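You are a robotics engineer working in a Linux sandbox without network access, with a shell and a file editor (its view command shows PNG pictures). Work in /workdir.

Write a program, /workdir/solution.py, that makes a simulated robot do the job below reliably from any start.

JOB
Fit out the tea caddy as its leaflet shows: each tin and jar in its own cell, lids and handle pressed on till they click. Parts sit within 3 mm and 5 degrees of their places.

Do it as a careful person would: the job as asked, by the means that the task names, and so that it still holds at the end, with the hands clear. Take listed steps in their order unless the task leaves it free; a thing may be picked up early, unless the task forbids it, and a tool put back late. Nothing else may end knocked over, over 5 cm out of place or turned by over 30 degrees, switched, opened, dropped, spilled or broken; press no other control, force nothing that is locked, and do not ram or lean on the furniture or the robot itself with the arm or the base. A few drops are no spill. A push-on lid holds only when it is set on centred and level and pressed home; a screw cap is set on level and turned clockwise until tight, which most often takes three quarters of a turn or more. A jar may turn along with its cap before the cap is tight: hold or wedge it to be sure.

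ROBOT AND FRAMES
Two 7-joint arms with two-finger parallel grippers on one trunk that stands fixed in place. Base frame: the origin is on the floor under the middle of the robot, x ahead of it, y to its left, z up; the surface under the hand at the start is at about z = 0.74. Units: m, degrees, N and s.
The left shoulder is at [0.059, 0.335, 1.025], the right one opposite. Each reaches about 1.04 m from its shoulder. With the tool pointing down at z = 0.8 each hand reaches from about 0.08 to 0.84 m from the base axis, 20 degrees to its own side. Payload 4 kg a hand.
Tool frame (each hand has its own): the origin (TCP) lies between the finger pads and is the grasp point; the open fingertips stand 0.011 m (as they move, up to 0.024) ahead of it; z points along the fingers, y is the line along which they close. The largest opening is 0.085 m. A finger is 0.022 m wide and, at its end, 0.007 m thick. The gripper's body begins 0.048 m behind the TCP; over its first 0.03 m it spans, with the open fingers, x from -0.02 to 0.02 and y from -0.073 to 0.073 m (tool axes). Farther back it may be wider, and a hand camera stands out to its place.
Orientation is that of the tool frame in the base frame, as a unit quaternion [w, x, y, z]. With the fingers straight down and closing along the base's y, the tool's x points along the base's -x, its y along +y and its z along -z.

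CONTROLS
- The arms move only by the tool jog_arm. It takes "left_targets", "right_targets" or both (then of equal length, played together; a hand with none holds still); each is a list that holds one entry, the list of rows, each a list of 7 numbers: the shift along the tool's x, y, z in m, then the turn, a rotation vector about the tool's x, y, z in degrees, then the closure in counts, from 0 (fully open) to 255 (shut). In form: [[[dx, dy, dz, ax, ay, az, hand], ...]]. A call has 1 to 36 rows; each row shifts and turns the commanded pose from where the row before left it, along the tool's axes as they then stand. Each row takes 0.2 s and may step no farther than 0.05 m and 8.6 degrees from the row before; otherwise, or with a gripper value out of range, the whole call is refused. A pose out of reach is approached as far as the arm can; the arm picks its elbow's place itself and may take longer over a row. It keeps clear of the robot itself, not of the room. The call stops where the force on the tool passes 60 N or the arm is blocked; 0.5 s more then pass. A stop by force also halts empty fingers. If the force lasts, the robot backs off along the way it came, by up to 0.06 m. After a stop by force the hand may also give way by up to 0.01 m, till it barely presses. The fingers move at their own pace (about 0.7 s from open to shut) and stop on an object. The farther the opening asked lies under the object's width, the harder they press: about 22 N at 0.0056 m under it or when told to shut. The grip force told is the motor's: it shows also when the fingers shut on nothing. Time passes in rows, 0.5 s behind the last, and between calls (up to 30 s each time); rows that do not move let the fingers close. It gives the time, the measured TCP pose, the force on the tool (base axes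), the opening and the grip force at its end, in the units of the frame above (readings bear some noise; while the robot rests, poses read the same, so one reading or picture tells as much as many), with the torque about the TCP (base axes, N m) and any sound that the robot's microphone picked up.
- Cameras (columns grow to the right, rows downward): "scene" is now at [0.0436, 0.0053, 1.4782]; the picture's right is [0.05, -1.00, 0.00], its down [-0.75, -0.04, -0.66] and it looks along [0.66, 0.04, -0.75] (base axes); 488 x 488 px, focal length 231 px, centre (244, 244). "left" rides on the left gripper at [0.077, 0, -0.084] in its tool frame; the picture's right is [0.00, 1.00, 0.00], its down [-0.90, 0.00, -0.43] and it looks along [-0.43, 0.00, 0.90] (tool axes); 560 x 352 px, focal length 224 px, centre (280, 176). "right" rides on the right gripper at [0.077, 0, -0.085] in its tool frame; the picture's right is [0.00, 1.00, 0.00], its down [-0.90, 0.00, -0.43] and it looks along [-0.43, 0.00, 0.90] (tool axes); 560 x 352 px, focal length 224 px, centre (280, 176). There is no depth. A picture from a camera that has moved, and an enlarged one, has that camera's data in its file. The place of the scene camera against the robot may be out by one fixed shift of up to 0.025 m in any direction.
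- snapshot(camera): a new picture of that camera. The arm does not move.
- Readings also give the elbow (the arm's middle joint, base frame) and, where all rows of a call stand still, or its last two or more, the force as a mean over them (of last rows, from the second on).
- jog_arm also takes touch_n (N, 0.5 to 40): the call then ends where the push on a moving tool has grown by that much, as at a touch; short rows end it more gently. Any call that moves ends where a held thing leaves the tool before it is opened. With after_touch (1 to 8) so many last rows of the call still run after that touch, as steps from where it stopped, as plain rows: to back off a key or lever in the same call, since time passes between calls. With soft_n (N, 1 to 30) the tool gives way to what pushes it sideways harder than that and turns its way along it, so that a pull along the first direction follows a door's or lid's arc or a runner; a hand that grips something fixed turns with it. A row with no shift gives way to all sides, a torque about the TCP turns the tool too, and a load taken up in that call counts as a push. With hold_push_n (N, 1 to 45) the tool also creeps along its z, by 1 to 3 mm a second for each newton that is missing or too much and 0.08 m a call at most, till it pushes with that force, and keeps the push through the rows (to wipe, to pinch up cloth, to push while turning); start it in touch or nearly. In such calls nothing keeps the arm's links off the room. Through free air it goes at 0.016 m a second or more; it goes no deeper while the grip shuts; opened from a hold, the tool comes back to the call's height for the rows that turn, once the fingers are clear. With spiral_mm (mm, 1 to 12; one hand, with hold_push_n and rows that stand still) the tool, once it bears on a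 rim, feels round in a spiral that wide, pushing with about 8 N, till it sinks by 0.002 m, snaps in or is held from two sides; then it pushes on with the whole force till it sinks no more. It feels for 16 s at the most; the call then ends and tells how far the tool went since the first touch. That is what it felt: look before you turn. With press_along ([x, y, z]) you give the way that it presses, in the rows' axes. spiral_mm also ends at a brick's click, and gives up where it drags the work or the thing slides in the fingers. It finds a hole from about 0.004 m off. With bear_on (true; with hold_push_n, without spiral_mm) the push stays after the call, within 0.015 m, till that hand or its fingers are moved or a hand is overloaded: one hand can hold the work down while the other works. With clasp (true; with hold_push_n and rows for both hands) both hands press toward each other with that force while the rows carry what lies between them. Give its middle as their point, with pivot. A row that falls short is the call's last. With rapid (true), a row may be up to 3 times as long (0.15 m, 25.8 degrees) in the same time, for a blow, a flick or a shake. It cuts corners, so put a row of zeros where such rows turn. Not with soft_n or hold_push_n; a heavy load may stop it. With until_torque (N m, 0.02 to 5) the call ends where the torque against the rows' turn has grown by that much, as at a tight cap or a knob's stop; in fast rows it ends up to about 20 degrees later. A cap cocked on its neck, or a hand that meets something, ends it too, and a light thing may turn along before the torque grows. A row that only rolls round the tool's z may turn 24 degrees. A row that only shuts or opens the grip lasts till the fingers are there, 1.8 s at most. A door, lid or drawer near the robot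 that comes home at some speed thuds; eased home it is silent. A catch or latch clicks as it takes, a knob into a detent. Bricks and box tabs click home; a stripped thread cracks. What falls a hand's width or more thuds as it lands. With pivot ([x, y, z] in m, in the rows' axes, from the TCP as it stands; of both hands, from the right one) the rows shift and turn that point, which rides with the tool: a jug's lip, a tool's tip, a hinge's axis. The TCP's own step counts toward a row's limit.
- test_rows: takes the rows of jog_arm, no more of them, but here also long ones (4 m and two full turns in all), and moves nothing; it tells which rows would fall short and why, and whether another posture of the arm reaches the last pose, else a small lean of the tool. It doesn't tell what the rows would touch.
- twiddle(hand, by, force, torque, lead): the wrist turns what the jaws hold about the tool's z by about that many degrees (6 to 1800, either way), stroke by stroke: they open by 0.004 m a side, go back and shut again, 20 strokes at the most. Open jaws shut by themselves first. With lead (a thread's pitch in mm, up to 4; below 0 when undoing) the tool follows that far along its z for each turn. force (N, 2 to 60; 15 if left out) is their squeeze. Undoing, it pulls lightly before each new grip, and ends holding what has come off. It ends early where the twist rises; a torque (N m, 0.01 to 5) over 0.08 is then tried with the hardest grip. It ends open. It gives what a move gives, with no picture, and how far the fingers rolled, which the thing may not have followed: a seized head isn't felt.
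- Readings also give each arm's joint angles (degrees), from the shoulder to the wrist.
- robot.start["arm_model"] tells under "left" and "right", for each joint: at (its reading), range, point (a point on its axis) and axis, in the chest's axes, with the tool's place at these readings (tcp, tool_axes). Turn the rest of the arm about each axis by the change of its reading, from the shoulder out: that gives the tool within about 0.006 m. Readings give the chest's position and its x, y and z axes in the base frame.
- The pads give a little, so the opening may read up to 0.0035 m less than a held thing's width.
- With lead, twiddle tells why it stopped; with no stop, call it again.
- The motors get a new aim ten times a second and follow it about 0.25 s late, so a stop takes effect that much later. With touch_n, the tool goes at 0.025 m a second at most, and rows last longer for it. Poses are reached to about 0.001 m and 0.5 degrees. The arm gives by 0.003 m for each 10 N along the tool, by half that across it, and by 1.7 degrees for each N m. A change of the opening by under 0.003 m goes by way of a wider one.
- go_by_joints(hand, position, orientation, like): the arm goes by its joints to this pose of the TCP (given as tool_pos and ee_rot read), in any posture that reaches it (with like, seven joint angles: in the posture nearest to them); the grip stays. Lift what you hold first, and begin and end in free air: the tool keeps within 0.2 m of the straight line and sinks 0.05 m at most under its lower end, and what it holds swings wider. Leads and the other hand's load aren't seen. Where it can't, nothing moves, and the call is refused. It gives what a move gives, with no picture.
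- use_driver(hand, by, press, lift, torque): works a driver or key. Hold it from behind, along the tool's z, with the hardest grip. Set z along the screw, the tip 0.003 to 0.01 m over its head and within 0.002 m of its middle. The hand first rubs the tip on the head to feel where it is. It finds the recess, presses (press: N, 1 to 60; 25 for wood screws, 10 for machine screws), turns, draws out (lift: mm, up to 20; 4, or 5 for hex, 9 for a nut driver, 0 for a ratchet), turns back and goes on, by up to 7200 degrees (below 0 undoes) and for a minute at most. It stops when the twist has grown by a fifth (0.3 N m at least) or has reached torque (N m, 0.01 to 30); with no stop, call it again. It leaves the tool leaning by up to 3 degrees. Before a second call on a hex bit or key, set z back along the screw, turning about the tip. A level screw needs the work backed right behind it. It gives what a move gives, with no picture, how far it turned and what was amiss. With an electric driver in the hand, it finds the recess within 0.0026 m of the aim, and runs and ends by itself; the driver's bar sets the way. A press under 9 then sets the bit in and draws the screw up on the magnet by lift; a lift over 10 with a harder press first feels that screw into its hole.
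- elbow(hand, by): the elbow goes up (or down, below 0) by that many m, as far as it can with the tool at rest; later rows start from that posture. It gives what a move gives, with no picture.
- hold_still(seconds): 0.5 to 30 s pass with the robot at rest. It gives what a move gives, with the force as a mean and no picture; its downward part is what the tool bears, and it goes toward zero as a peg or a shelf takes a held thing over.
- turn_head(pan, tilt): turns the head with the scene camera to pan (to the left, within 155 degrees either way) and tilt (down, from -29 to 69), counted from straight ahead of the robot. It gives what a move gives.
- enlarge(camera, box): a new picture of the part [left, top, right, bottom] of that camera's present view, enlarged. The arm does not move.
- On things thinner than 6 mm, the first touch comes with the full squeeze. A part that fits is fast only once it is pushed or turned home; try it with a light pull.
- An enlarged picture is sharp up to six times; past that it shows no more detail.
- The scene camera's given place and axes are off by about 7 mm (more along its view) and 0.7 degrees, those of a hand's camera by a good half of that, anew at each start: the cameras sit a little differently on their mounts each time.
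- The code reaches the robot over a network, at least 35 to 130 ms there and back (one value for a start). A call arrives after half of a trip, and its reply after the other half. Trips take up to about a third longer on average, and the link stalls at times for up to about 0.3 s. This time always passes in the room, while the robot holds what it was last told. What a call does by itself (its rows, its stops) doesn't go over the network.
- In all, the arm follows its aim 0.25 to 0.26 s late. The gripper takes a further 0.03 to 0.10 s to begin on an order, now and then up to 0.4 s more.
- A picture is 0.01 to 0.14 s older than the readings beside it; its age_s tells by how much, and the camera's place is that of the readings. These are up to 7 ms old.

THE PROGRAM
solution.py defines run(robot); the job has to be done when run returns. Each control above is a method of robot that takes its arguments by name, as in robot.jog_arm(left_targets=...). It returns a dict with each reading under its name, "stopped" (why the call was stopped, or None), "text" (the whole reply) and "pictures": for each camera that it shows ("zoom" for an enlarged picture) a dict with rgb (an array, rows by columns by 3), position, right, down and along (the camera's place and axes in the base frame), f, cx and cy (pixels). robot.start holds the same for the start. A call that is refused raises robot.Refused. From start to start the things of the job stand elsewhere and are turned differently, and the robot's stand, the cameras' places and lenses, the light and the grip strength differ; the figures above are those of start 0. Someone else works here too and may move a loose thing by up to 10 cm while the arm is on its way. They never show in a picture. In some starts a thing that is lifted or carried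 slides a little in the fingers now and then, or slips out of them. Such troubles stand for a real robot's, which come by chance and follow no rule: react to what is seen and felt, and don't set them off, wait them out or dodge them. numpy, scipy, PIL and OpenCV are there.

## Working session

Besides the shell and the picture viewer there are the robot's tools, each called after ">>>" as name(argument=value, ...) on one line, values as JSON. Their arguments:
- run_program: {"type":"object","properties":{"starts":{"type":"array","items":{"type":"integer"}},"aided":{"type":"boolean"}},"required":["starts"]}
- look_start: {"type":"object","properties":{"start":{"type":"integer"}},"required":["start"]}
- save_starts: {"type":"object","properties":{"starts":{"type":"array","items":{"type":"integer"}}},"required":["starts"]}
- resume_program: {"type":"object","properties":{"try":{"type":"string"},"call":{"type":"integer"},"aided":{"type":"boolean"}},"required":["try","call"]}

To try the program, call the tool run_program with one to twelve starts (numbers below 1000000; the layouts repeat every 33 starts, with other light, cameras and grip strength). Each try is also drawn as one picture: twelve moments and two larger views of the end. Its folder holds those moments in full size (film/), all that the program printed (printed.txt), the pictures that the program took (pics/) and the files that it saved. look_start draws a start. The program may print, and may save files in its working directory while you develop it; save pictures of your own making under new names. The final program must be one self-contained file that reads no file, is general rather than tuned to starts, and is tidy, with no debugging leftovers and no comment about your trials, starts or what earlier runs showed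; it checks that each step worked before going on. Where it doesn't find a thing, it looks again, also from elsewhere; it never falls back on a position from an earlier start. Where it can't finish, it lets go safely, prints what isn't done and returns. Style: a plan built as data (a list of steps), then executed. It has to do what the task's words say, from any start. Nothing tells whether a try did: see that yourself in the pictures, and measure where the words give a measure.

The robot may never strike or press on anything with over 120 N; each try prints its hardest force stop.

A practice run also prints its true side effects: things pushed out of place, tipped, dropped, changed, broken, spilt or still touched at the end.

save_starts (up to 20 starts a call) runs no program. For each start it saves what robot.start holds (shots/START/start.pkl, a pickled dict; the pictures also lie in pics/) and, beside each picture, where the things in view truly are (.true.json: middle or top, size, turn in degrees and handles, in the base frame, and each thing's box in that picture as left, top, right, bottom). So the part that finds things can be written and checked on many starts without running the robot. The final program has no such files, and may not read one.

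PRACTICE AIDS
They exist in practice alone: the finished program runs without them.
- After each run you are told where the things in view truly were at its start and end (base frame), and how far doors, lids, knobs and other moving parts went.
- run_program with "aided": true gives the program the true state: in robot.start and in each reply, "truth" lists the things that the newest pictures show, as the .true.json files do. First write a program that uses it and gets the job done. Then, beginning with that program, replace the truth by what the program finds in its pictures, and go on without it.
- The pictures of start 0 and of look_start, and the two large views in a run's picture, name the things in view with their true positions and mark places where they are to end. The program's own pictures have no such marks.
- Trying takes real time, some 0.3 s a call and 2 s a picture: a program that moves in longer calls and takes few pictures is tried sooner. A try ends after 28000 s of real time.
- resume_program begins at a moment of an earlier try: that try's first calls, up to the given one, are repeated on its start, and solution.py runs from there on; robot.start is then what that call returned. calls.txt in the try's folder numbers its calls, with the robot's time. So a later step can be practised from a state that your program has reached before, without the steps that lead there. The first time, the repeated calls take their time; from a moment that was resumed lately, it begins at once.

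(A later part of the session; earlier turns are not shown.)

```bash
cd /workdir && cat src/30_vision.py
```

```text
# ---------------------------------------------------------------- seeing
# Things are found by sweeping their outline over a picture and measured by fitting their edges to it.

DIRECTIONS = 8          # edge directions told apart in a sweep
WEAK_EDGE = 0.035       # relative change of colour per pixel that just counts as an edge
FINE = (0.003, 0.002, 0.001, 0.0007)                # how far edges are looked for, round by round
COARSE = (0.006, 0.004) + FINE
STANDING = (0.01, 0.01, 1e-5, 1e-3, 1e-3, 3)        # doubts about a thing that stands on a known level
UNSURE = (0.01, 0.01, 0.005, 1, 1, 3)
KNOWN = (1e-5,) * 6


def shot_frame(shot):
    axes = np.stack([shot["right"], shot["down"], shot["along"]], 1)
    return pose(shot["position"], Rotation.from_matrix(axes).as_matrix())


class Camera:
    """A camera on its carrier. Its true frame is the given one @ correction; `doubt` bounds that."""

    def __init__(self, name, shot, carrier, doubt):
        self.name, self.doubt, self.correction, self.white = name, doubt, pose(), np.full(3, 160.0)
        self.mount, self.focal = inv(carrier) @ shot_frame(shot), shot["f"]
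        self.size = np.array(np.shape(shot["rgb"])[1::-1])

    def box_round(self, points, margin):
        """The part of the view that holds the points, given in the carrier's frame; None for all of it."""
        local = apply(inv(self.mount @ self.correction), points).reshape(-1, 3)
        scale = self.focal / np.maximum(local[:, 2:], 0.02)
        low, high = (np.clip(pick((local[:, :2] + side * margin) * scale, 0) + self.size / 2, 0, self.size)
                     for pick, side in ((np.min, -1), (np.max, 1)))
        half = self.size / 2 * max(*(high - low) / self.size, 1 / 6)
        centre = np.clip((low + high) / 2, half, self.size - half)
        return np.rint([*centre - half, *centre + half]).astype(int).tolist() if half[0] < 0.45 * self.size[0] else None


class Picture:
    def __init__(self, shot, camera, arms):
        self.rgb = np.asarray(shot["rgb"], np.float32)
        self.given, self.camera = shot_frame(shot), camera
        self.arms = arms.only(arms.distances([shot["position"]])[:, 0] > 0.015)
        self.focal, self.centre = shot["f"], np.array([shot["cx"], shot["cy"]]) - 0.5
        self.size = np.array(self.rgb.shape[1::-1])
        self.smooth = cv2.GaussianBlur(self.rgb, (0, 0), 0.7)
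        self.maps = {}

    @property
    def frame(self):
        return self.given @ self.camera.correction

    @property
    def eye(self):
        return self.frame[:3, 3]

    def project(self, points):
        local = apply(inv(self.frame), points)
        return local[..., :2] / np.maximum(local[..., 2:], 1e-3) * self.focal + self.centre

    def pixels_per_m(self, points):
        return self.focal / np.maximum(apply(inv(self.frame), points)[..., 2], 0.02)

    def inside(self, pixels, border=3):
        return np.all((pixels >= border) & (pixels < self.size - 1 - border), -1)

    def shows(self, points, others=Solids(), own=Solids()):
        """Which of the points, which lie on `own`, are in sight and clear of the outline of all else."""
        seen = self.inside(self.project(points))
        for solids, grow in ((own, -0.0002), (self.arms + others, 0.0015)):
            seen[seen] = ~solids.hide(self.eye, points[seen], grow)
        return seen

    def colours(self, pixels):
        at = np.float32(pixels).reshape(len(pixels), -1, 2)
        found = cv2.remap(self.smooth, at, None, cv2.INTER_LINEAR, borderMode=cv2.BORDER_REPLICATE)
        return found.reshape(*pixels.shape[:-1], 3)

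    def edge_maps(self, slack):
        """For each direction, from 0 to 1, how clear an edge lies within `slack` pixels."""
        if slack not in self.maps:
            level = cv2.GaussianBlur(self.rgb.mean(2), (0, 0), 2) + 30
            across, down = (cv2.Sobel(self.smooth, cv2.CV_32F, *order, scale=0.25) for order in ((1, 0), (0, 1)))
            xx, yy, xy = ((a * b).mean(2) for a, b in ((across, across), (down, down), (across, down)))
            clear = np.clip(np.sqrt(xx + yy) / level / WEAK_EDGE - 0.5, 0, 2) / 2
            normal = np.arctan2(2 * xy, xx - yy) / 2
            disc = cv2.getStructuringElement(cv2.MORPH_ELLIPSE, (2 * slack + 1,) * 2)
            maps = [clear * np.cos(normal - k * np.pi / DIRECTIONS) ** 12 for k in range(DIRECTIONS)]
            self.maps[slack] = np.stack([cv2.GaussianBlur(cv2.dilate(np.float32(m), disc), (0, 0), 0.3 + slack / 2)
                                         for m in maps])
        return self.maps[slack]

    def nearest_edges(self, pixels, normals, reach):
        """How far along its normal each pixel lies from the likeliest edge within reach, or nan."""
        steps = np.arange(-np.ceil(reach) - 2, np.ceil(reach) + 2.1, 0.5)
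        line = pixels[:, None] + steps[:, None] * normals[:, None]
        beside = normals[:, None, ::-1] * [1.2, -1.2]
        profile = sum(self.colours(line + k * beside) for k in (-1, 0, 1)) / 3
        change = norm(profile[:, 4:] - profile[:, :-4], axis=2) / np.sqrt(3)
        clear = (change / ((profile[:, 4:] + profile[:, :-4]).mean(2) / 2 + 30))[:, 1:-1]
        before, here, after, steps = change[:, :-2], change[:, 1:-1], change[:, 2:], steps[3:-3]
        peaks = (here >= before) & (here > after) & (clear > WEAK_EDGE)
        worth = peaks * np.sqrt(np.minimum(clear, 0.3)) * np.exp(-1.5 * (steps / reach) ** 2)
        best = np.arange(len(pixels)), worth.argmax(1)
        fraction = (after - before)[best] / np.maximum(2 * here - before - after, 1e-6)[best] / 4
        return np.where(worth[best] > 0, steps[best[1]] + fraction, np.nan)


def matched_edges(thing, picture, reach, others):
    """The thing's edge points in sight, their normals in the picture and the pixels they are seen at."""
    frame = thing.frame
    points, tangents = thing.kind.edges(apply(inv(frame), picture.eye))
    seen = picture.shows(apply(frame, points), others, thing.solids)
    points, tangents = points[seen], tangents[seen]
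    if not len(points):
        return points, np.zeros((0, 2)), np.zeros((0, 2)), np.zeros(0)
    pixels = picture.project(apply(frame, points))
    normals = unit(picture.project(apply(frame, points + 1e-4 * tangents)) - pixels)[:, ::-1] * [1, -1]
    scale = np.median(picture.pixels_per_m(apply(frame, points)))
    offsets = picture.nearest_edges(pixels, normals, max(1.5, reach * scale))
    return points, normals, pixels + offsets[:, None] * normals, offsets


def support(thing, pictures, others=Solids()):
    """The share of the thing's edge points in sight that lie on an edge in the pictures."""
    hits = []
    for picture in pictures:
        offsets = matched_edges(thing, picture, 0.001, others)[3]
        hits.extend(np.abs(offsets) < 0.7 + 0.0003 * picture.pixels_per_m(thing.middle))
    return np.sum(hits) / max(len(hits), 40)


def fit(things, pictures, doubt, reaches=FINE, others=Solids(), axes=np.eye(3), cameras=(), guides=None):
    """Moves the things, and corrects the cameras, till the edges match.

    `doubt` tells how far a thing may be off along (m) and about (degrees) the given axes.
    `guides` tells for the first round where each picture, taken by itself, shows the thing.
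    """
    owners = list(things) + list(cameras)
    doubts = np.array([doubt] * len(things) + [camera.doubt for camera in cameras], float)
    doubts[:, 3:] = np.radians(doubts[:, 3:])
    stiffness, total = 1 / doubts.ravel() ** 2, np.zeros(doubts.size)
    for reach in reaches:
        pairings = []
        for (index, thing), picture in itertools.product(enumerate(things), pictures):
            rest = others + join(other.solids for other in things if other is not thing)
            if not guides or picture in guides:
                subject = (guides[picture], picture, 0.001) if guides else (thing, picture, reach)
                points, normals, pixels, offsets = matched_edges(*subject, rest)
                found = np.isfinite(offsets)
                pairings.append((index, picture, points[found], normals[found], pixels[found]))
        guides = None
        for _ in range(4):
            matrix, vector = np.diag(stiffness), -stiffness * total
            for index, picture, points, normals, pixels in pairings:
                thing, view = things[index], picture.frame
                points = apply(thing.frame, points)
                local = apply(inv(view), points)
                scale = picture.focal / local[:, 2]
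                miss = ((pixels - picture.project(points)) * normals).sum(1)
                slope = np.column_stack([normals, -(normals * local[:, :2]).sum(1) / local[:, 2]]) * scale[:, None]
                push = slope @ view[:3, :3].T
                rows = np.zeros((len(points), len(owners), 6))
                rows[:, index] = np.hstack([push @ axes, np.cross(points - thing.middle, push) @ axes])
                for number, camera in enumerate(cameras, len(things)):
                    if camera is picture.camera:
                        rows[:, number] = -np.hstack([slope, np.cross(local, slope)])
                rows = rows.reshape(len(points), doubts.size)
                noise = 0.6 + 0.0002 * scale
                weight = 1 / noise ** 2 / (1 + (miss / np.maximum(0.4, reach * scale / 3)) ** 2) ** 2
                matrix += rows.T @ (rows * weight[:, None])
                vector += rows.T @ (weight * miss)
            change = np.linalg.solve(matrix, vector)
            total += change
            for owner, step in zip(owners, change.reshape(-1, 6)):
                if isinstance(owner, Camera):
                    owner.correction = owner.correction @ pose(step[:3], turn(*np.degrees(step[3:])))
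                else:
                    about = pose(owner.middle, axes)
                    owner.frame = about @ pose(step[:3], turn(*np.degrees(step[3:]))) @ inv(about) @ owner.frame


def sweep(sights, shifts, spacing):
    """How well edges, given as (picture, points, directions), match at each of the shifts, from 0 to 1."""
    total, count = np.zeros((2, len(shifts)))
    for picture, points, tangents in sights:
        back = inv(picture.frame)
        inside = picture.inside(picture.project(points.mean(0) + shifts), -60)
        if not inside.any():
            continue
        scale = np.median(picture.pixels_per_m(points.mean(0) + shifts[inside]))
        maps = picture.edge_maps(int(np.clip(round(0.4 * spacing * scale), 0, 8)))
        moves = np.float32(shifts[inside] @ back[:3, :3].T).T[:, None]
        place, along = (np.float32(local).T[:, :, None] for local in (apply(back, points), tangents @ back[:3, :3].T))
        depth = np.maximum(moves[2] + place[2], 1e-3)
        x, y = (moves[0] + place[0]) / depth, (moves[1] + place[1]) / depth
        normal = np.arctan2(along[0] - x * along[2], y * along[2] - along[1])
        column, row = (np.rint(v * picture.focal + c).astype(int) for v, c in zip((x, y), picture.centre.tolist()))
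        seen = (column >= 0) & (column < picture.size[0]) & (row >= 0) & (row < picture.size[1])
        direction = np.rint(normal * (DIRECTIONS / np.pi)).astype(int) % DIRECTIONS
        total[inside] += (maps[direction, row * seen, column * seen] * seen).sum(0)
        count[inside] += seen.sum(0)
    return total / np.maximum(count, 0.8 * max((len(points) for _, points, _ in sights), default=1))


def sights_of(thing, pictures, others=None):
    """The thing's edges in each picture. Without `others`, only the thing itself hides any."""
    sights = []
    for picture in pictures:
        eye = apply(inv(thing.frame), picture.eye)
        points, tangents = thing.kind.edges(eye)
        seen = np.flatnonzero(~thing.kind.solids.hide(eye, points, -0.0002))
        if others is not None:
            seen = seen[picture.shows(apply(thing.frame, points[seen]), others)]
        seen = seen[::len(seen) // 120 + 1]
        if len(seen) > 5:
            sights.append((picture, apply(thing.frame, points[seen]), tangents[seen] @ thing.frame[:3, :3].T))
    return sights


def grid(low, high, spacing):
    steps = [np.arange(a, b + 1e-9, spacing) for a, b in zip(low, high)]
    return np.stack(np.meshgrid(*steps, indexing="ij"), -1).reshape(-1, len(steps))


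def matches(kind, pictures, low, high, floor, yaws, spacing):
    """The frames, between two corners and upright on the floor, where the kind's edges match; the best first."""
    block = grid((-15.5, -15.5, 0), (15.5, 15.5, 0), 1) * spacing
    first, last = np.add(low[:2], 15 * spacing), np.add(high[:2], 16 * spacing)
    places, scores = [], []
    for centre in grid((*first, floor), (*last, floor), 32 * spacing):
        near = [picture for picture in pictures if picture.inside(picture.project(centre + block[::11])).any()]
        places.append(centre + block)
        scores.append([sweep(sights_of(Thing("", kind, upright(centre, yaw)), near), block, spacing) for yaw in yaws])
    places, scores = np.vstack(places), np.hstack(scores)
    yaw_at, score = np.asarray(yaws)[scores.argmax(0)], scores.max(0)
    places, yaw_at, score = (values[score > 0.25] for values in (places, yaw_at, score))
    while score.any():
        best = score.argmax()
        yield upright(places[best], yaw_at[best])
        score[norm(places - places[best], axis=1) < 0.015] = 0


def nudge(thing, pictures, moves, spacing, others=Solids()):
    """Gives the thing that one of the moves, each a shift after a turn about its middle, that matches best."""
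    shifts, turns = moves
    start, middle, best = thing.frame, thing.middle, -1.0
    sights = sights_of(thing, pictures, others)
    for rotation in turns:
        turned = [(picture, (points - middle) @ rotation.T + middle, tangents @ rotation.T) for picture, points, tangents in sights]
        score = sweep(turned, shifts, spacing) - 0.5 * norm(shifts, axis=1) - 0.001 * norm(turn_vector(rotation))
        if score.max() > best:
            best = score.max()
            thing.frame = pose(middle + shifts[score.argmax()], rotation) @ pose(-middle) @ start


def slides(reach, spacing, yaws=(0,)):
    """Moves on the level, for a nudge."""
    return grid((-reach, -reach, 0), (reach, reach, 0), spacing), [turn(z=yaw) for yaw in yaws]


def calibrate(camera, thing, pictures, doubt):
    """Corrects the camera so that all its pictures agree on the thing. Gives their support."""
    guides = {}
    for picture in pictures:
        guess = replace(thing)
        nudge(guess, [picture], slides(0.045, 0.005, range(-6, 7, 2)), 0.005)
        fit([guess], [picture], UNSURE, COARSE)
        if support(guess, [picture]) > 0.7:
            guides[picture] = guess
    fit([thing], pictures, doubt, (0.1,) + FINE, cameras=[camera], guides=guides)
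    return support(thing, pictures)


def side_colours(thing, pictures, others):
    """The colours, as shares of white, on those sides of a round thing that face the cameras."""
    found = [np.zeros((0, 3))]
    for picture in pictures:
        eye = apply(inv(thing.frame), picture.eye)
        spokes = np.array([turn(z=bearing(eye) + angle)[:, 0] for angle in range(-50, 51, 10)])
        points = apply(thing.frame, np.vstack([UP * z + spokes * radius for z, radius in thing.kind.bands]))
        points = points[picture.shows(points, others, thing.solids)]
        if len(points) and unit(eye)[2] < 0.9:
            found.append(picture.colours(picture.project(points)) / picture.camera.white)
    return np.vstack(found)


def colour_miss(seen, colour):
    """How far the bulk of the colours seen is from that one. Brightness counts less than hue."""
    if len(seen) < 8:
        return 0.1
    brighter = np.log((norm(seen, axis=1) + 0.02) / (norm(colour) + 0.02))
    return np.percentile(np.hypot(norm(unit(seen + 0.02) - unit(np.add(colour, 0.02)), axis=1), 0.12 * brighter), 35)
```

```bash
cd /workdir && cat src/40_robot.py
```

```text
# ---------------------------------------------------------------- the robot

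UPPER_ARM, FOREARM, WRIST = 0.4208, 0.3144, 0.3095
FULL_OPENING = 0.085
ROWS_PER_CALL = 36


class Trouble(Exception):
    """A step did not go as planned and has to be tried afresh."""


def finger_tip(opening):
    """How far the fingertips stand ahead of the TCP."""
    return np.sqrt(0.057 ** 2 - (opening / 2 - 0.0055) ** 2) - 0.0324


@lru_cache(maxsize=None)
def gripper(opening):
    """The hand with its camera and wrist, in the tool frame."""
    half, tip = opening / 2, finger_tip(opening)

    def link(start, end, half_width, radius):
        along = np.subtract(end, start)
        solid = Solids.box((-half_width, -radius, -radius / 2), (half_width, radius, norm(along) + radius / 2))
        return solid.moved(pose((0, *start), turn(x=-np.degrees(np.arctan2(*along)))))

    knuckle = (0.057 + 0.13 * half, -0.055 - 0.63 * half)
    finger = (Solids.box((-0.011, half, tip), (0.011, half + 0.007, tip - 0.0375))
              + Solids.box((-0.0075, half + 0.007, tip - 0.004), (0.0075, half + 0.014, tip - 0.04))
              + Solids.box((-0.0135, half + 0.004, tip - 0.037), (0.0135, half + 0.03, tip - 0.053))
              + link((half + 0.026, tip - 0.046), knuckle, 0.016, 0.007)
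              + link(knuckle, (0.031, -0.085), 0.012, 0.007)
              + link((half + 0.007, tip - 0.04), (0.013, -0.077), 0.0195, 0.005))
    return (finger + finger.moved(upright((0, 0, 0), 180))
            + Solids.box((-0.02, -0.022, -0.048), (0.02, 0.022, -0.078))
            + Solids.box((-0.03, -0.042, -0.074), (0.03, 0.042, -0.098))
            + Solids.box((-0.058, -0.019, -0.078), (-0.03, 0.019, -0.116))
            + Solids.box((0.061, -0.013, -0.087), (0.097, 0.013, -0.11))
            + Solids.box((0.035, -0.045, -0.134), (0.082, 0.045, -0.163))
            + Solids.rod((0, 0, -0.09), (0, 0, -0.15), 0.038)
            + Solids.rod((0, 0, -0.15), (0, 0, -WRIST - 0.045), 0.046))


class Arm:
    def __init__(self, rig, side):
        self.rig, self.side = rig, side
        self.sign = 1 if side == "left" else -1
        self.shoulder = np.add(rig.readings["chest position"], rig.readings["arm_model"][side]["point"][1])
        self.aim, self.closure = self.pose, 0
        self.camera = Camera(side, rig.readings["pictures"][side], self.pose, (0.005,) * 3 + (0.5,) * 3)
        self.held, self.hold = None, None
        self.rest = pose((0.36, 0.48 * self.sign, 1.07), tool_axes(60 * self.sign))

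    def read(self, name):
        return self.rig.readings[f"{self.side}_{name}"]

    @property
    def other(self):
        return self.rig.left if self is self.rig.right else self.rig.right

    @property
    def pose(self):
        return pose(self.read("tool_pos"), Rotation.from_quat(np.roll(self.read("ee_rot"), -1)).as_matrix())

    @property
    def solids(self):
        wrist, elbow = apply(self.pose, -WRIST * UP), self.read("elbow")
        return (gripper(round(float(self.read("grip_width")), 3)).moved(self.pose)
                + Solids.rod(self.shoulder, elbow, 0.055) + Solids.rod(elbow, wrist, 0.055))

    def hand(self):
        """The gripper as it stands, with its load, in the tool frame."""
        fingers = gripper(round(float(self.read("grip_width")), 3))
        return fingers + self.held.kind.solids.moved(self.hold) if self.held else fingers

    def joints(self, frame):
        """The joint angles for a pose with the elbow straight up, signed as for the right arm."""
        wrist = apply(frame, -WRIST * UP) - self.shoulder
        span = np.clip(norm(wrist), UPPER_ARM - FOREARM + 1e-6, UPPER_ARM + FOREARM - 1e-6)
        rise = np.degrees(np.arcsin(unit(wrist)[2]))
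        at_shoulder, at_wrist = (np.degrees(np.arccos((span ** 2 + a ** 2 - b ** 2) / (2 * span * a)))
                                 for a, b in ((UPPER_ARM, FOREARM), (FOREARM, UPPER_ARM)))
        forearm = turn(z=bearing(wrist)) @ turn(y=90 - rise + at_wrist)
        hand = forearm.T @ frame[:3, :3]
        roll, bend = -bearing(hand[:, 2]), np.degrees(np.arccos(np.clip(hand[2, 2], -1, 1)))
        return np.array([bearing(wrist), 90 - rise - at_shoulder, 0, at_shoulder + at_wrist, roll, bend, bearing(hand[2])])

    def reaches(self, frame):
        azimuth, _, _, elbow, roll, bend, twist = self.joints(frame)
        return (22 < elbow < 130 and abs(roll) < 95 and 20 < bend < 108 and abs(twist) < 145
                and -70 < azimuth * self.sign < 40)

    def strain(self, frame):
        """A cost that grows toward the limits of reach."""
        _, _, _, elbow, roll, bend, twist = self.joints(frame)
        return (twist / 135) ** 4 + (roll / 90) ** 4 + ((bend - 64) / 42) ** 8 + ((elbow - 76) / 52) ** 8

    def drawn_in(self, frame, pull=0.0):
        """The pose drawn toward the shoulder by that much, or by the nearest length that leaves it in reach."""
        inward = unit((self.shoulder - frame[:3, 3]) * [1, 1, 0])
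        frames = [shifted(frame, inward * (pull + more / 100)) for more in sorted(range(-20, 31), key=abs)]
        return next(filter(self.reaches, frames), frames[0])

    def viewpoint(self, target, twist, pitch, distance):
        """A pose from which the camera looks at the target."""
        axes = tool_axes(bearing(target - self.shoulder) + twist, pitch)
        return self.drawn_in(pose(target - axes @ apply(self.camera.mount, UP * distance), axes))

    def way_to(self, goal, step, start=None):
        """Poses on the straight way from the present aim to the goal, turning the way the wrist allows."""
        start = self.aim if start is None else start
        (heading, tilt), (end_heading, end_tilt) = heading_and_swing(start), heading_and_swing(goal)
        sweep = wrap(end_heading - heading)
        here, there = self.joints(start), self.joints(goal)
        twist = -self.sign * self.read("joint angles")[6]
        winding = (there[0] + there[6]) - (here[0] + twist + wrap(here[6] - twist))
        sweep += 360 * np.round((winding - sweep) / 360)
        count = max(norm(goal[:3, 3] - start[:3, 3]) / step, (abs(sweep) + norm(end_tilt - tilt)) / 8)
        return [pose(start[:3, 3] + share * (goal - start)[:3, 3],
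                     turn(*(tilt + share * (end_tilt - tilt))) @ tool_axes(heading + share * sweep))
                for share in np.linspace(0, 1, int(count) + 2)]

    def targets(self, way):
        steps = (inv(a) @ b for a, b in zip(way, way[1:]))
        rows = [[*step[:3, 3].tolist(), *turn_vector(step).tolist(), self.closure] for step in steps]
        return {f"{self.side}_targets": [rows]}

    def follow(self, way, **options):
        """Goes along the poses. Tells whether a touch ended the way, and keeps track of the commanded pose."""
        for first in range(0, len(way) - 1, ROWS_PER_CALL):
            part = way[first:first + ROWS_PER_CALL + 1]
            reply = self.rig.call("jog_arm", **self.targets(part), **options)
            stop, self.aim = reply["stopped"] or "", self.pose
            if any("out of reach" in key for key in reply):
                raise Trouble(f"the {self.side} arm fell short")
            if "touch_n" in options and "row's line" in stop:
                start, along = part[0][:3, 3], unit((part[-1] - part[0])[:3, 3])
                self.aim = pose(start + along * ((self.pose[:3, 3] - start) @ along), part[-1][:3, :3])
                return True
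            if stop:
                raise Trouble(f"the {self.side} arm was stopped: {stop}")
            if "hold_push_n" not in options:
                self.aim = part[-1]
        return False

    def move(self, goal, step=0.04):
        """A move through free air. What is left of the way shows how far the tracked aim is off."""
        self.follow(self.way_to(goal, step))
        self.aim = pose(goal[:3, 3] + 0.4 * (self.pose - goal)[:3, 3],
                        turn(*0.4 * turn_vector(self.pose @ inv(goal))) @ goal[:3, :3])

    def feel(self, goal, force, step=0.004):
        return self.follow(self.way_to(goal, step), touch_n=force)

    def cross(self, goal):
        """A move of any length, by the joints where rows would run into a joint's limit."""
        way = self.way_to(goal, 0.045)
        rows = self.targets(way[:-1:len(way) // ROWS_PER_CALL + 1] + [goal])
        if len(way) > 5 and any("fall short" in key for key in self.rig.call("test_rows", **rows)):
            like = self.joints(goal) * np.where(np.arange(7) % 2, 1, -self.sign)
            self.rig.call("go_by_joints", hand=self.side, position=goal[:3, 3].tolist(), like=like.tolist(),
                          orientation=np.roll(Rotation.from_matrix(goal[:3, :3]).as_quat(), 1).tolist())
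            self.aim = self.pose
        if not np.allclose(goal, self.aim, atol=0.002):
            self.move(goal, 0.045)

    def rummage(self, radius):
        """Bears down lightly and circles outward, so that the held thing drops into its opening."""
        spiral = [turn(z=51 * k) @ (radius * (0.3 + 0.7 * k / 23), 0, 0) for k in range(24)]
        way = [self.aim] + [shifted(self.aim, shift) for shift in spiral] + [self.aim]
        self.follow(way, hold_push_n=2, press_along=(-self.aim[2, :3]).tolist())

    def grip(self, opening):
        self.closure = int(np.interp(opening, [0, 0.0185, 0.049, 0.0686, FULL_OPENING], [255, 200, 110, 50, 0]))
        self.follow([self.aim, self.aim])


class Rig:
    """The robot with its latest readings."""

    def __init__(self, robot):
        self.robot, self.readings, self.sounds = robot, dict(robot.start), []
        self.arms = self.left, self.right = Arm(self, "left"), Arm(self, "right")
        self.head = Camera("scene", self.readings["pictures"]["scene"], pose(), (0.02,) * 3 + (0.8,) * 3)

    def call(self, control, **arguments):
        try:
            reply = getattr(self.robot, control)(**arguments)
        except self.robot.Refused as refusal:
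            raise Trouble(f"{control} was refused: {refusal}")
        self.readings.update(reply)
        if reply.get("heard"):
            self.sounds.append(str(reply["heard"]))
        for arm in self.arms:
            if arm.held:
                arm.held.frame = arm.pose @ arm.hold
        return reply

    def look(self, arm, points, margin=0.01):
        """A picture by that arm's camera, or by the head's, enlarged to the points."""
        camera, carrier = (arm.camera, arm.pose) if arm else (self.head, pose())
        box = camera.box_round(apply(inv(carrier), points), margin)
        reply = self.call("enlarge", camera=camera.name, box=box) if box else self.call("snapshot", camera=camera.name)
        return Picture(*reply["pictures"].values(), camera, join(arm.solids for arm in self.arms))
```

```bash
cd /workdir && cat src/50_world.py
```

```text
# ---------------------------------------------------------------- the world

CADDY_VIEWS = [(-110, -10, 0.31, 0.05), (-40, 15, 0.36, -0.1), (35, 0, 0.24, 0.08), (115, -10, 0.33, -0.06)]
SEARCH_SPOTS = [(0.5, 0.3), (0.8, 0.33), (0.72, 0.05), (0.52, 0.05)]
SEARCH_VIEWS = [[(-60, 10, 0.33), (-20, 35, 0.33), (20, 30, 0.33), (60, 10, 0.33)],
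                [(70, 0, 0.28), (40, 25, 0.28), (-40, 25, 0.28), (-70, 0, 0.28)]]


def best_fitting(name, kind, frames, pictures, count):
    """Of the first frames, the one where that kind fits the pictures best, or None where none fits."""
    guesses = [Thing(name, kind, frame) for frame in itertools.islice(frames, count)]
    for guess in guesses:
        nudge(guess, pictures, slides(0.009, 0.003, (-2, 0, 2)), 0.003)
        fit([guess], pictures, STANDING)
    supports = [support(guess, pictures) for guess in guesses]
    return guesses[np.argmax(supports)] if max(supports, default=0) > 0.45 else None


def tray_colours(frame, pictures, others=Solids()):
    points = apply(frame, grid((-0.1, -0.12, TRAY_FLOOR), (0.1, 0.12, TRAY_FLOOR), 0.01))
    return np.vstack([picture.colours(picture.project(points))[picture.shows(points, others)] for picture in pictures])


def pale(colours):
    return colours[:, 2] > 0.66 * colours[:, 0]


class World:
    """Where everything is, as far as the robot has seen it."""

    def __init__(self, rig):
        self.rig, self.caddy, self.rack, self.trays = rig, None, None, []
        self.ground = Solids.box((0.15, -1, TABLE - 0.1), (1.3, 1, TABLE)).only([0])
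        self.fixtures = Solids()
        self.loose, self.seated, self.lost = [], [], []

    def solids(self, *but):
        things = [self.caddy] + self.loose + self.seated + [arm.held for arm in self.rig.arms]
        return join([self.fixtures] + [thing.solids for thing in things if thing and thing not in but])

    def floor(self, point):
        inside = any(np.all(np.abs(apply(inv(tray.frame), point)[:2]) < TRAY_HALF) for tray in self.trays)
        return TABLE + TRAY_FLOOR * inside

    # ---- going about

    def travel(self, arm, goal):
        """Takes the hand and its load up, across over everything, and down to the goal."""
        room, hand = self.solids(arm.held) + arm.other.solids, arm.hand()
        margin = min(0.02, *(0.8 * hand.moved(end).gap(room, 0.03) for end in (arm.aim, goal)))
        lowest = TABLE + TIN.height + 0.02 - min(hand.moved(pose(rotation=end[:3, :3])).wire[:, 2].min() for end in (arm.aim, goal))
        if norm((goal - arm.aim)[:2, 3]) < 0.06:
            lowest = TABLE
        for rise, pull in itertools.product((0, 0.03, 0.06, 0.1, 0.15, 0.2), (0, 0.08)):
            level = max(lowest, min(arm.aim[2, 3], goal[2, 3]) + rise, max(arm.aim[2, 3], goal[2, 3]) - 0.15 * (rise == 0))
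            up, over = (arm.drawn_in(shifted(end, UP * max(0, level - end[2, 3])), pull) for end in (arm.aim, goal))
            way = arm.way_to(up, 0.03) + arm.way_to(over, 0.03, up) + list(spread(over, goal, 0.03))
            if all(hand.moved(frame).gap(room, margin) >= margin for frame in way):
                for stop in (up, over, goal):
                    arm.cross(stop)
                return
        raise Trouble(f"no free way for the {arm.side} hand")

    def park(self, *arms):
        for arm in arms or self.rig.arms:
            if norm(arm.aim[:3, 3] - arm.rest[:3, 3]) > 0.02:
                self.travel(arm, arm.rest)

    def overview(self):
        """The table in six enlarged pictures by the head's camera."""
        self.park()
        return [self.rig.look(None, [*grid((x - 0.17, y - 0.2, TABLE), (x + 0.17, y + 0.2, TABLE), 0.1), (x + 0.17, y, z)], 0.02)
                for x, z in ((0.44, 0.85), (0.78, 1.02)) for y in (-0.36, 0.04, 0.44)]

    def view(self, arm, target, twist, pitch, distance, points, margin):
        """A picture of the target by that hand, as a list that is empty where the view is not to be had."""
        frame = arm.viewpoint(target, twist, pitch, distance)
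        if not arm.reaches(frame) or arm.hand().moved(frame).gap(self.solids(arm.held), 0.03) < 0.03:
            return []
        self.travel(arm, frame)
        return [self.rig.look(arm, points, margin)]

    # ---- the first survey

    def survey(self):
        """Corrects the cameras on the caddy, and finds everything."""
        self.caddy, self.fixtures, self.loose = None, Solids(), []
        scene = self.overview()
        frame = next(matches(CADDY, scene, (0.3, -0.3), (0.8, 0.45), TABLE, range(0, 180, 4), 0.008), None)
        if frame is None:
            raise Trouble("the caddy is not in sight")
        self.caddy = Thing("caddy", CADDY, frame)
        self.find_fixtures(scene)
        seen = {arm: self.calibrate_hand(arm) for arm in (self.rig.right, self.rig.left)}
        if calibrate(self.rig.head, self.caddy, scene, KNOWN) < 0.6:
            raise Trouble("the head's camera does not show the caddy where the hand's does")
        self.find_fixtures(scene)
        self.find_front(scene + seen[self.rig.left] + seen[self.rig.right])
        for pictures in (scene, *seen.values()):
            self.balance_white(pictures)
        self.lost = [Thing(name, kind, None) for name, (kind, _) in COLOURS.items() for _ in range(4 if kind is LID else 1)]
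        self.search(scene)

    def calibrate_hand(self, arm):
        pictures, middle = [], self.caddy.middle
        for twist, pitch, distance, aside in CADDY_VIEWS:
            target = middle + turn(z=bearing(middle - arm.shoulder) + twist) @ (0, aside, 0)
            pictures += self.view(arm, target, twist, pitch, distance, self.caddy.solids.wire, 0.04)
        self.park(arm)
        if len(pictures) < 3 or calibrate(arm.camera, self.caddy, pictures, STANDING) < 0.6:
            raise Trouble(f"the {arm.side} hand's pictures do not agree on the caddy")
        return pictures

    def find_fixtures(self, scene):
        """The leaflet, the trays, and the rack in which the handle and the dividers stand."""
        frames = matches(LEAFLET, scene, (0.75, -0.3), (1.05, 0.5), TABLE, (-2, 0, 2), 0.005)
        leaflet = best_fitting("leaflet", LEAFLET, frames, scene, 6)
        frames = matches(TRAY, scene, (0.35, -0.5), (0.85, 0.7), TABLE, range(-6, 7, 3), 0.008)
        frames = [frame for frame in itertools.islice(frames, 80) if pale(tray_colours(frame, scene)).mean() > 0.5]
        self.trays = [best_fitting("tray", TRAY, (frame for frame in frames if side * (frame[1, 3] - leaflet.middle[1]) > 0), scene, 3)
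                      for side in (-1, 1) if leaflet]
        if not leaflet or not all(self.trays):
            raise Trouble("the leaflet or a tray is not in sight")
        frames = [next(matches(HANDLE, scene, tray.middle - 0.125, tray.middle + 0.125, TABLE + TRAY_FLOOR, (87, 90, 93), 0.004),
                       tray.frame) for tray in self.trays]
        handle = best_fitting("handle", HANDLE, frames, scene, 2)
        if not handle:
            raise Trouble("the handle is not in sight")
        self.rack = handle.frame
        self.loose = [Thing(name, kind, self.rack @ place) for name, kind, place in RACK_PLACES]
        far, left = leaflet.frame[0, 3] + 0.06, max(tray.middle[1] for tray in self.trays) + TRAY_HALF[1] + 0.1
        fence = Solids.box((far, -1, TABLE), (far + 0.1, 1, 1.6)) + Solids.box((0, left, TABLE), (far, left + 0.1, 1.6))
        self.fixtures = join([leaflet.solids, RACK.moved(handle.frame), fence.only([0, 1])] + [tray.solids for tray in self.trays])
        floor = Solids.box((*TRAY_HALF, TRAY_FLOOR), (*np.negative(TRAY_HALF), 0)).only([0])
        self.ground = join([self.ground.only([0])] + [floor.moved(tray.frame) for tray in self.trays])

    def find_front(self, pictures):
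        """Turns the caddy's frame so that the side with the brass plate is its front."""
        plate = grid((-0.04, -0.0653, 0.014), (0.04, -0.0653, 0.03), 0.004)
        beside = plate * (0.5, 1, 1) + np.sign(plate + 1e-4) * (0.065, 0, 0)
        frames, shines = [self.caddy.frame @ upright((0, 0, 0), yaw) for yaw in (0, 180)], []
        for frame in frames:
            shine, weight = 0.03 * 0.33, 0.03
            for picture in pictures:
                facing = unit(picture.eye - apply(frame, plate.mean(0))) @ -frame[:3, 1]
                patches = [points[picture.shows(points, own=self.caddy.solids)] for points in (apply(frame, plate), apply(frame, beside))]
                if facing > 0.12 and min(map(len, patches)) > len(plate) / 2:
                    on, off = (np.median(picture.colours(picture.project(points))[:, 1]) + 5 for points in patches)
                    shine, weight = shine + facing ** 2 * np.log(on / off), weight + facing ** 2
            shines.append(shine / weight)
        self.shines = shines
        if abs(shines[0] - shines[1]) < 0.12:
            raise Trouble("the caddy's front could not be told from its back")
        self.caddy.frame = frames[np.argmax(shines)]

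    def balance_white(self, pictures):
        seen = np.vstack([tray_colours(tray.frame, pictures, self.solids()) for tray in self.trays])
        pictures[0].camera.white = np.median(seen[pale(seen)], 0) if pale(seen).sum() > 30 else self.rig.head.white

    # ---- finding and measuring

    def detect(self, pictures, sure):
        """Looks in the pictures for the things that are lost, the tall ones first as they hide others."""
        for kinds in ((HANDLE,), (LONG_DIVIDER, SHORT_DIVIDER), (TIN, JAR), (LID,)):
            guesses = [guess for kind in kinds if any(thing.kind is kind for thing in self.lost)
                       for guess in itertools.islice(self.guesses(kind, pictures), 36)]
            ratings = {guess: self.rate(guess, pictures) for guess in guesses}
            while True:
                pairs = [(ratings[guess][thing.name], guess, thing) for guess in guesses for thing in self.lost
                         if self.suits(thing.name, ratings[guess])]
                rating, best, thing = max(pairs, key=lambda pair: pair[0], default=(0, None, None))
                if rating < sure:
                    break
                thing.frame, thing.rating = best.frame, rating
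                self.lost.remove(thing)
                self.loose.append(thing)
                ratings.update({guess: self.rate(guess, pictures) for guess in guesses if norm(guess.middle - best.middle) < 0.16})

    def suits(self, name, ratings):
        """Whether that name is rated clearly over those of the other lost things, and not under any."""
        lost = [thing.name for thing in self.lost]
        return name in ratings and all(ratings[name] > rating + (0.04 if other in lost else -0.03)
                                       for other, rating in ratings.items() if other != name)

    def guesses(self, kind, pictures):
        """Free places in sight where a thing of that kind may stand."""
        others = self.solids()
        if not kind.bands:
            yield from (Thing(name, kind, self.rack @ place) for name, its_kind, place in RACK_PLACES if its_kind is kind)
            return
        for frame in itertools.islice(matches(kind, pictures, (0.25, -0.62), (1.0, 0.62), TABLE + 0.002, [0], 0.004), 200):
            guess = Thing("", kind, upright((*frame[:2, 3], self.floor(frame[:3, 3]))))
            if guess.solids.gap(others, 0.001) > -0.01 and sights_of(guess, pictures, others):
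                nudge(guess, pictures, slides(0.01, 0.002), 0.002, others)
                yield guess

    def rate(self, guess, pictures):
        """Fits a thing to the pictures. Tells for each name how well shape and colour suit it."""
        others = self.solids()
        if not guess.kind.bands:
            taken = any(norm(thing.middle - guess.middle) < 0.01 for thing in self.loose)
            fit([guess], pictures, STANDING, FINE[:3], others)
            return {} if taken else {guess.name: support(guess, pictures, others)}
        if guess.solids.gap(others, 0.001) < -0.006:
            return {}
        fit([guess], pictures, STANDING, FINE[:3], others)
        shape, seen = support(guess, pictures, others), side_colours(guess, pictures, others)
        return {name: shape + 0.06 - 1.3 * colour_miss(seen, colour) for name, (kind, colour) in COLOURS.items() if kind is guess.kind}

    def search(self, scene=None):
        """Finds what is lost: with the head's camera, then with the hands' from other sides."""
        if not scene:
            scene = self.overview()
            self.find_caddy(scene)
            self.check_around(self.caddy.middle, scene, 1.0)
        for _ in range(2):
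            self.detect(scene, 0.64)
        for views, arm in itertools.product(SEARCH_VIEWS, (self.rig.right, self.rig.left)):
            if self.lost:
                self.park()
                spots = [np.array([x, y * arm.sign, TABLE + 0.03]) for x, y in SEARCH_SPOTS]
                self.detect([picture for spot, view in zip(spots, views) for picture in self.view(arm, spot, *view, [spot], 1)], 0.56)

    def find_caddy(self, scene):
        """Follows the caddy, with all that is in it, to where it has been moved."""
        if not self.measure(self.caddy, scene):
            middle, yaws = self.caddy.middle, bearing(self.caddy.frame[:, 0]) + np.arange(-60, 61, 3)
            found = best_fitting("caddy", CADDY, matches(CADDY, scene, middle - 0.13, middle + 0.13, TABLE, yaws, 0.005), scene, 4)
            if not found:
                raise Trouble("the caddy is not in sight")
            self.shift(self.caddy, found.frame)

    def shift(self, thing, frame):
        change = frame @ inv(thing.frame)
        for part in [thing] + self.seated * (thing is self.caddy):
            part.frame = change @ part.frame

    def measure(self, thing, pictures, doubt=STANDING, moves=None, axes=np.eye(3)):
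        """Corrects the thing's place by the pictures. Tells whether it is near there, or None where they can't show."""
        others, stayed, moved = self.solids(thing), replace(thing), replace(thing)
        if sum(len(points) for _, points, _ in sights_of(thing, pictures, others)) < 25:
            return None
        nudge(moved, pictures, moves or slides(0.012, 0.002, [0] if thing.kind.bands else range(-4, 5, 2)), 0.002, others)
        fit([moved], pictures, doubt, others=others, axes=axes)
        fit([stayed], pictures, np.multiply(doubt, 0.2), others=others, axes=axes)
        supports = [support(guess, pictures, others) for guess in (stayed, moved)]
        thing.rating = supports
        if max(supports) < 0.45:
            return False
        self.shift(thing, (moved if supports[1] > supports[0] + 0.04 else stayed).frame)
        return True

    def measure_hold(self, arm, pictures):
        """Corrects how the held thing sits between the pads, along which it may have slid."""
        axes = arm.pose[:3, :3]
        moves = grid((-0.014, 0, -0.014), (0.014, 0, 0.014), 0.002) @ axes.T, [turn(*axes[:, 1] * a) for a in range(-15, 16, 3)]
        doubt = (0.005, 0.002, 0.005, 5 if arm.held.kind is HANDLE else 1, 5, 1)
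        found = self.measure(arm.held, pictures, doubt, moves, axes)
        arm.hold = inv(arm.pose) @ arm.held.frame
        return found

    def lose(self, thing):
        self.loose.remove(thing)
        self.lost.append(thing)

    def check_around(self, middle, pictures, radius):
        """Measures the loose things near a point. Those that are not where they were count as lost."""
        near = [thing for thing in self.loose if norm((thing.middle - middle)[:2]) < radius]
        for thing in sorted(near, key=lambda thing: norm(thing.middle - pictures[0].eye)):
            if self.measure(thing, pictures) is False:
                self.lose(thing)
```

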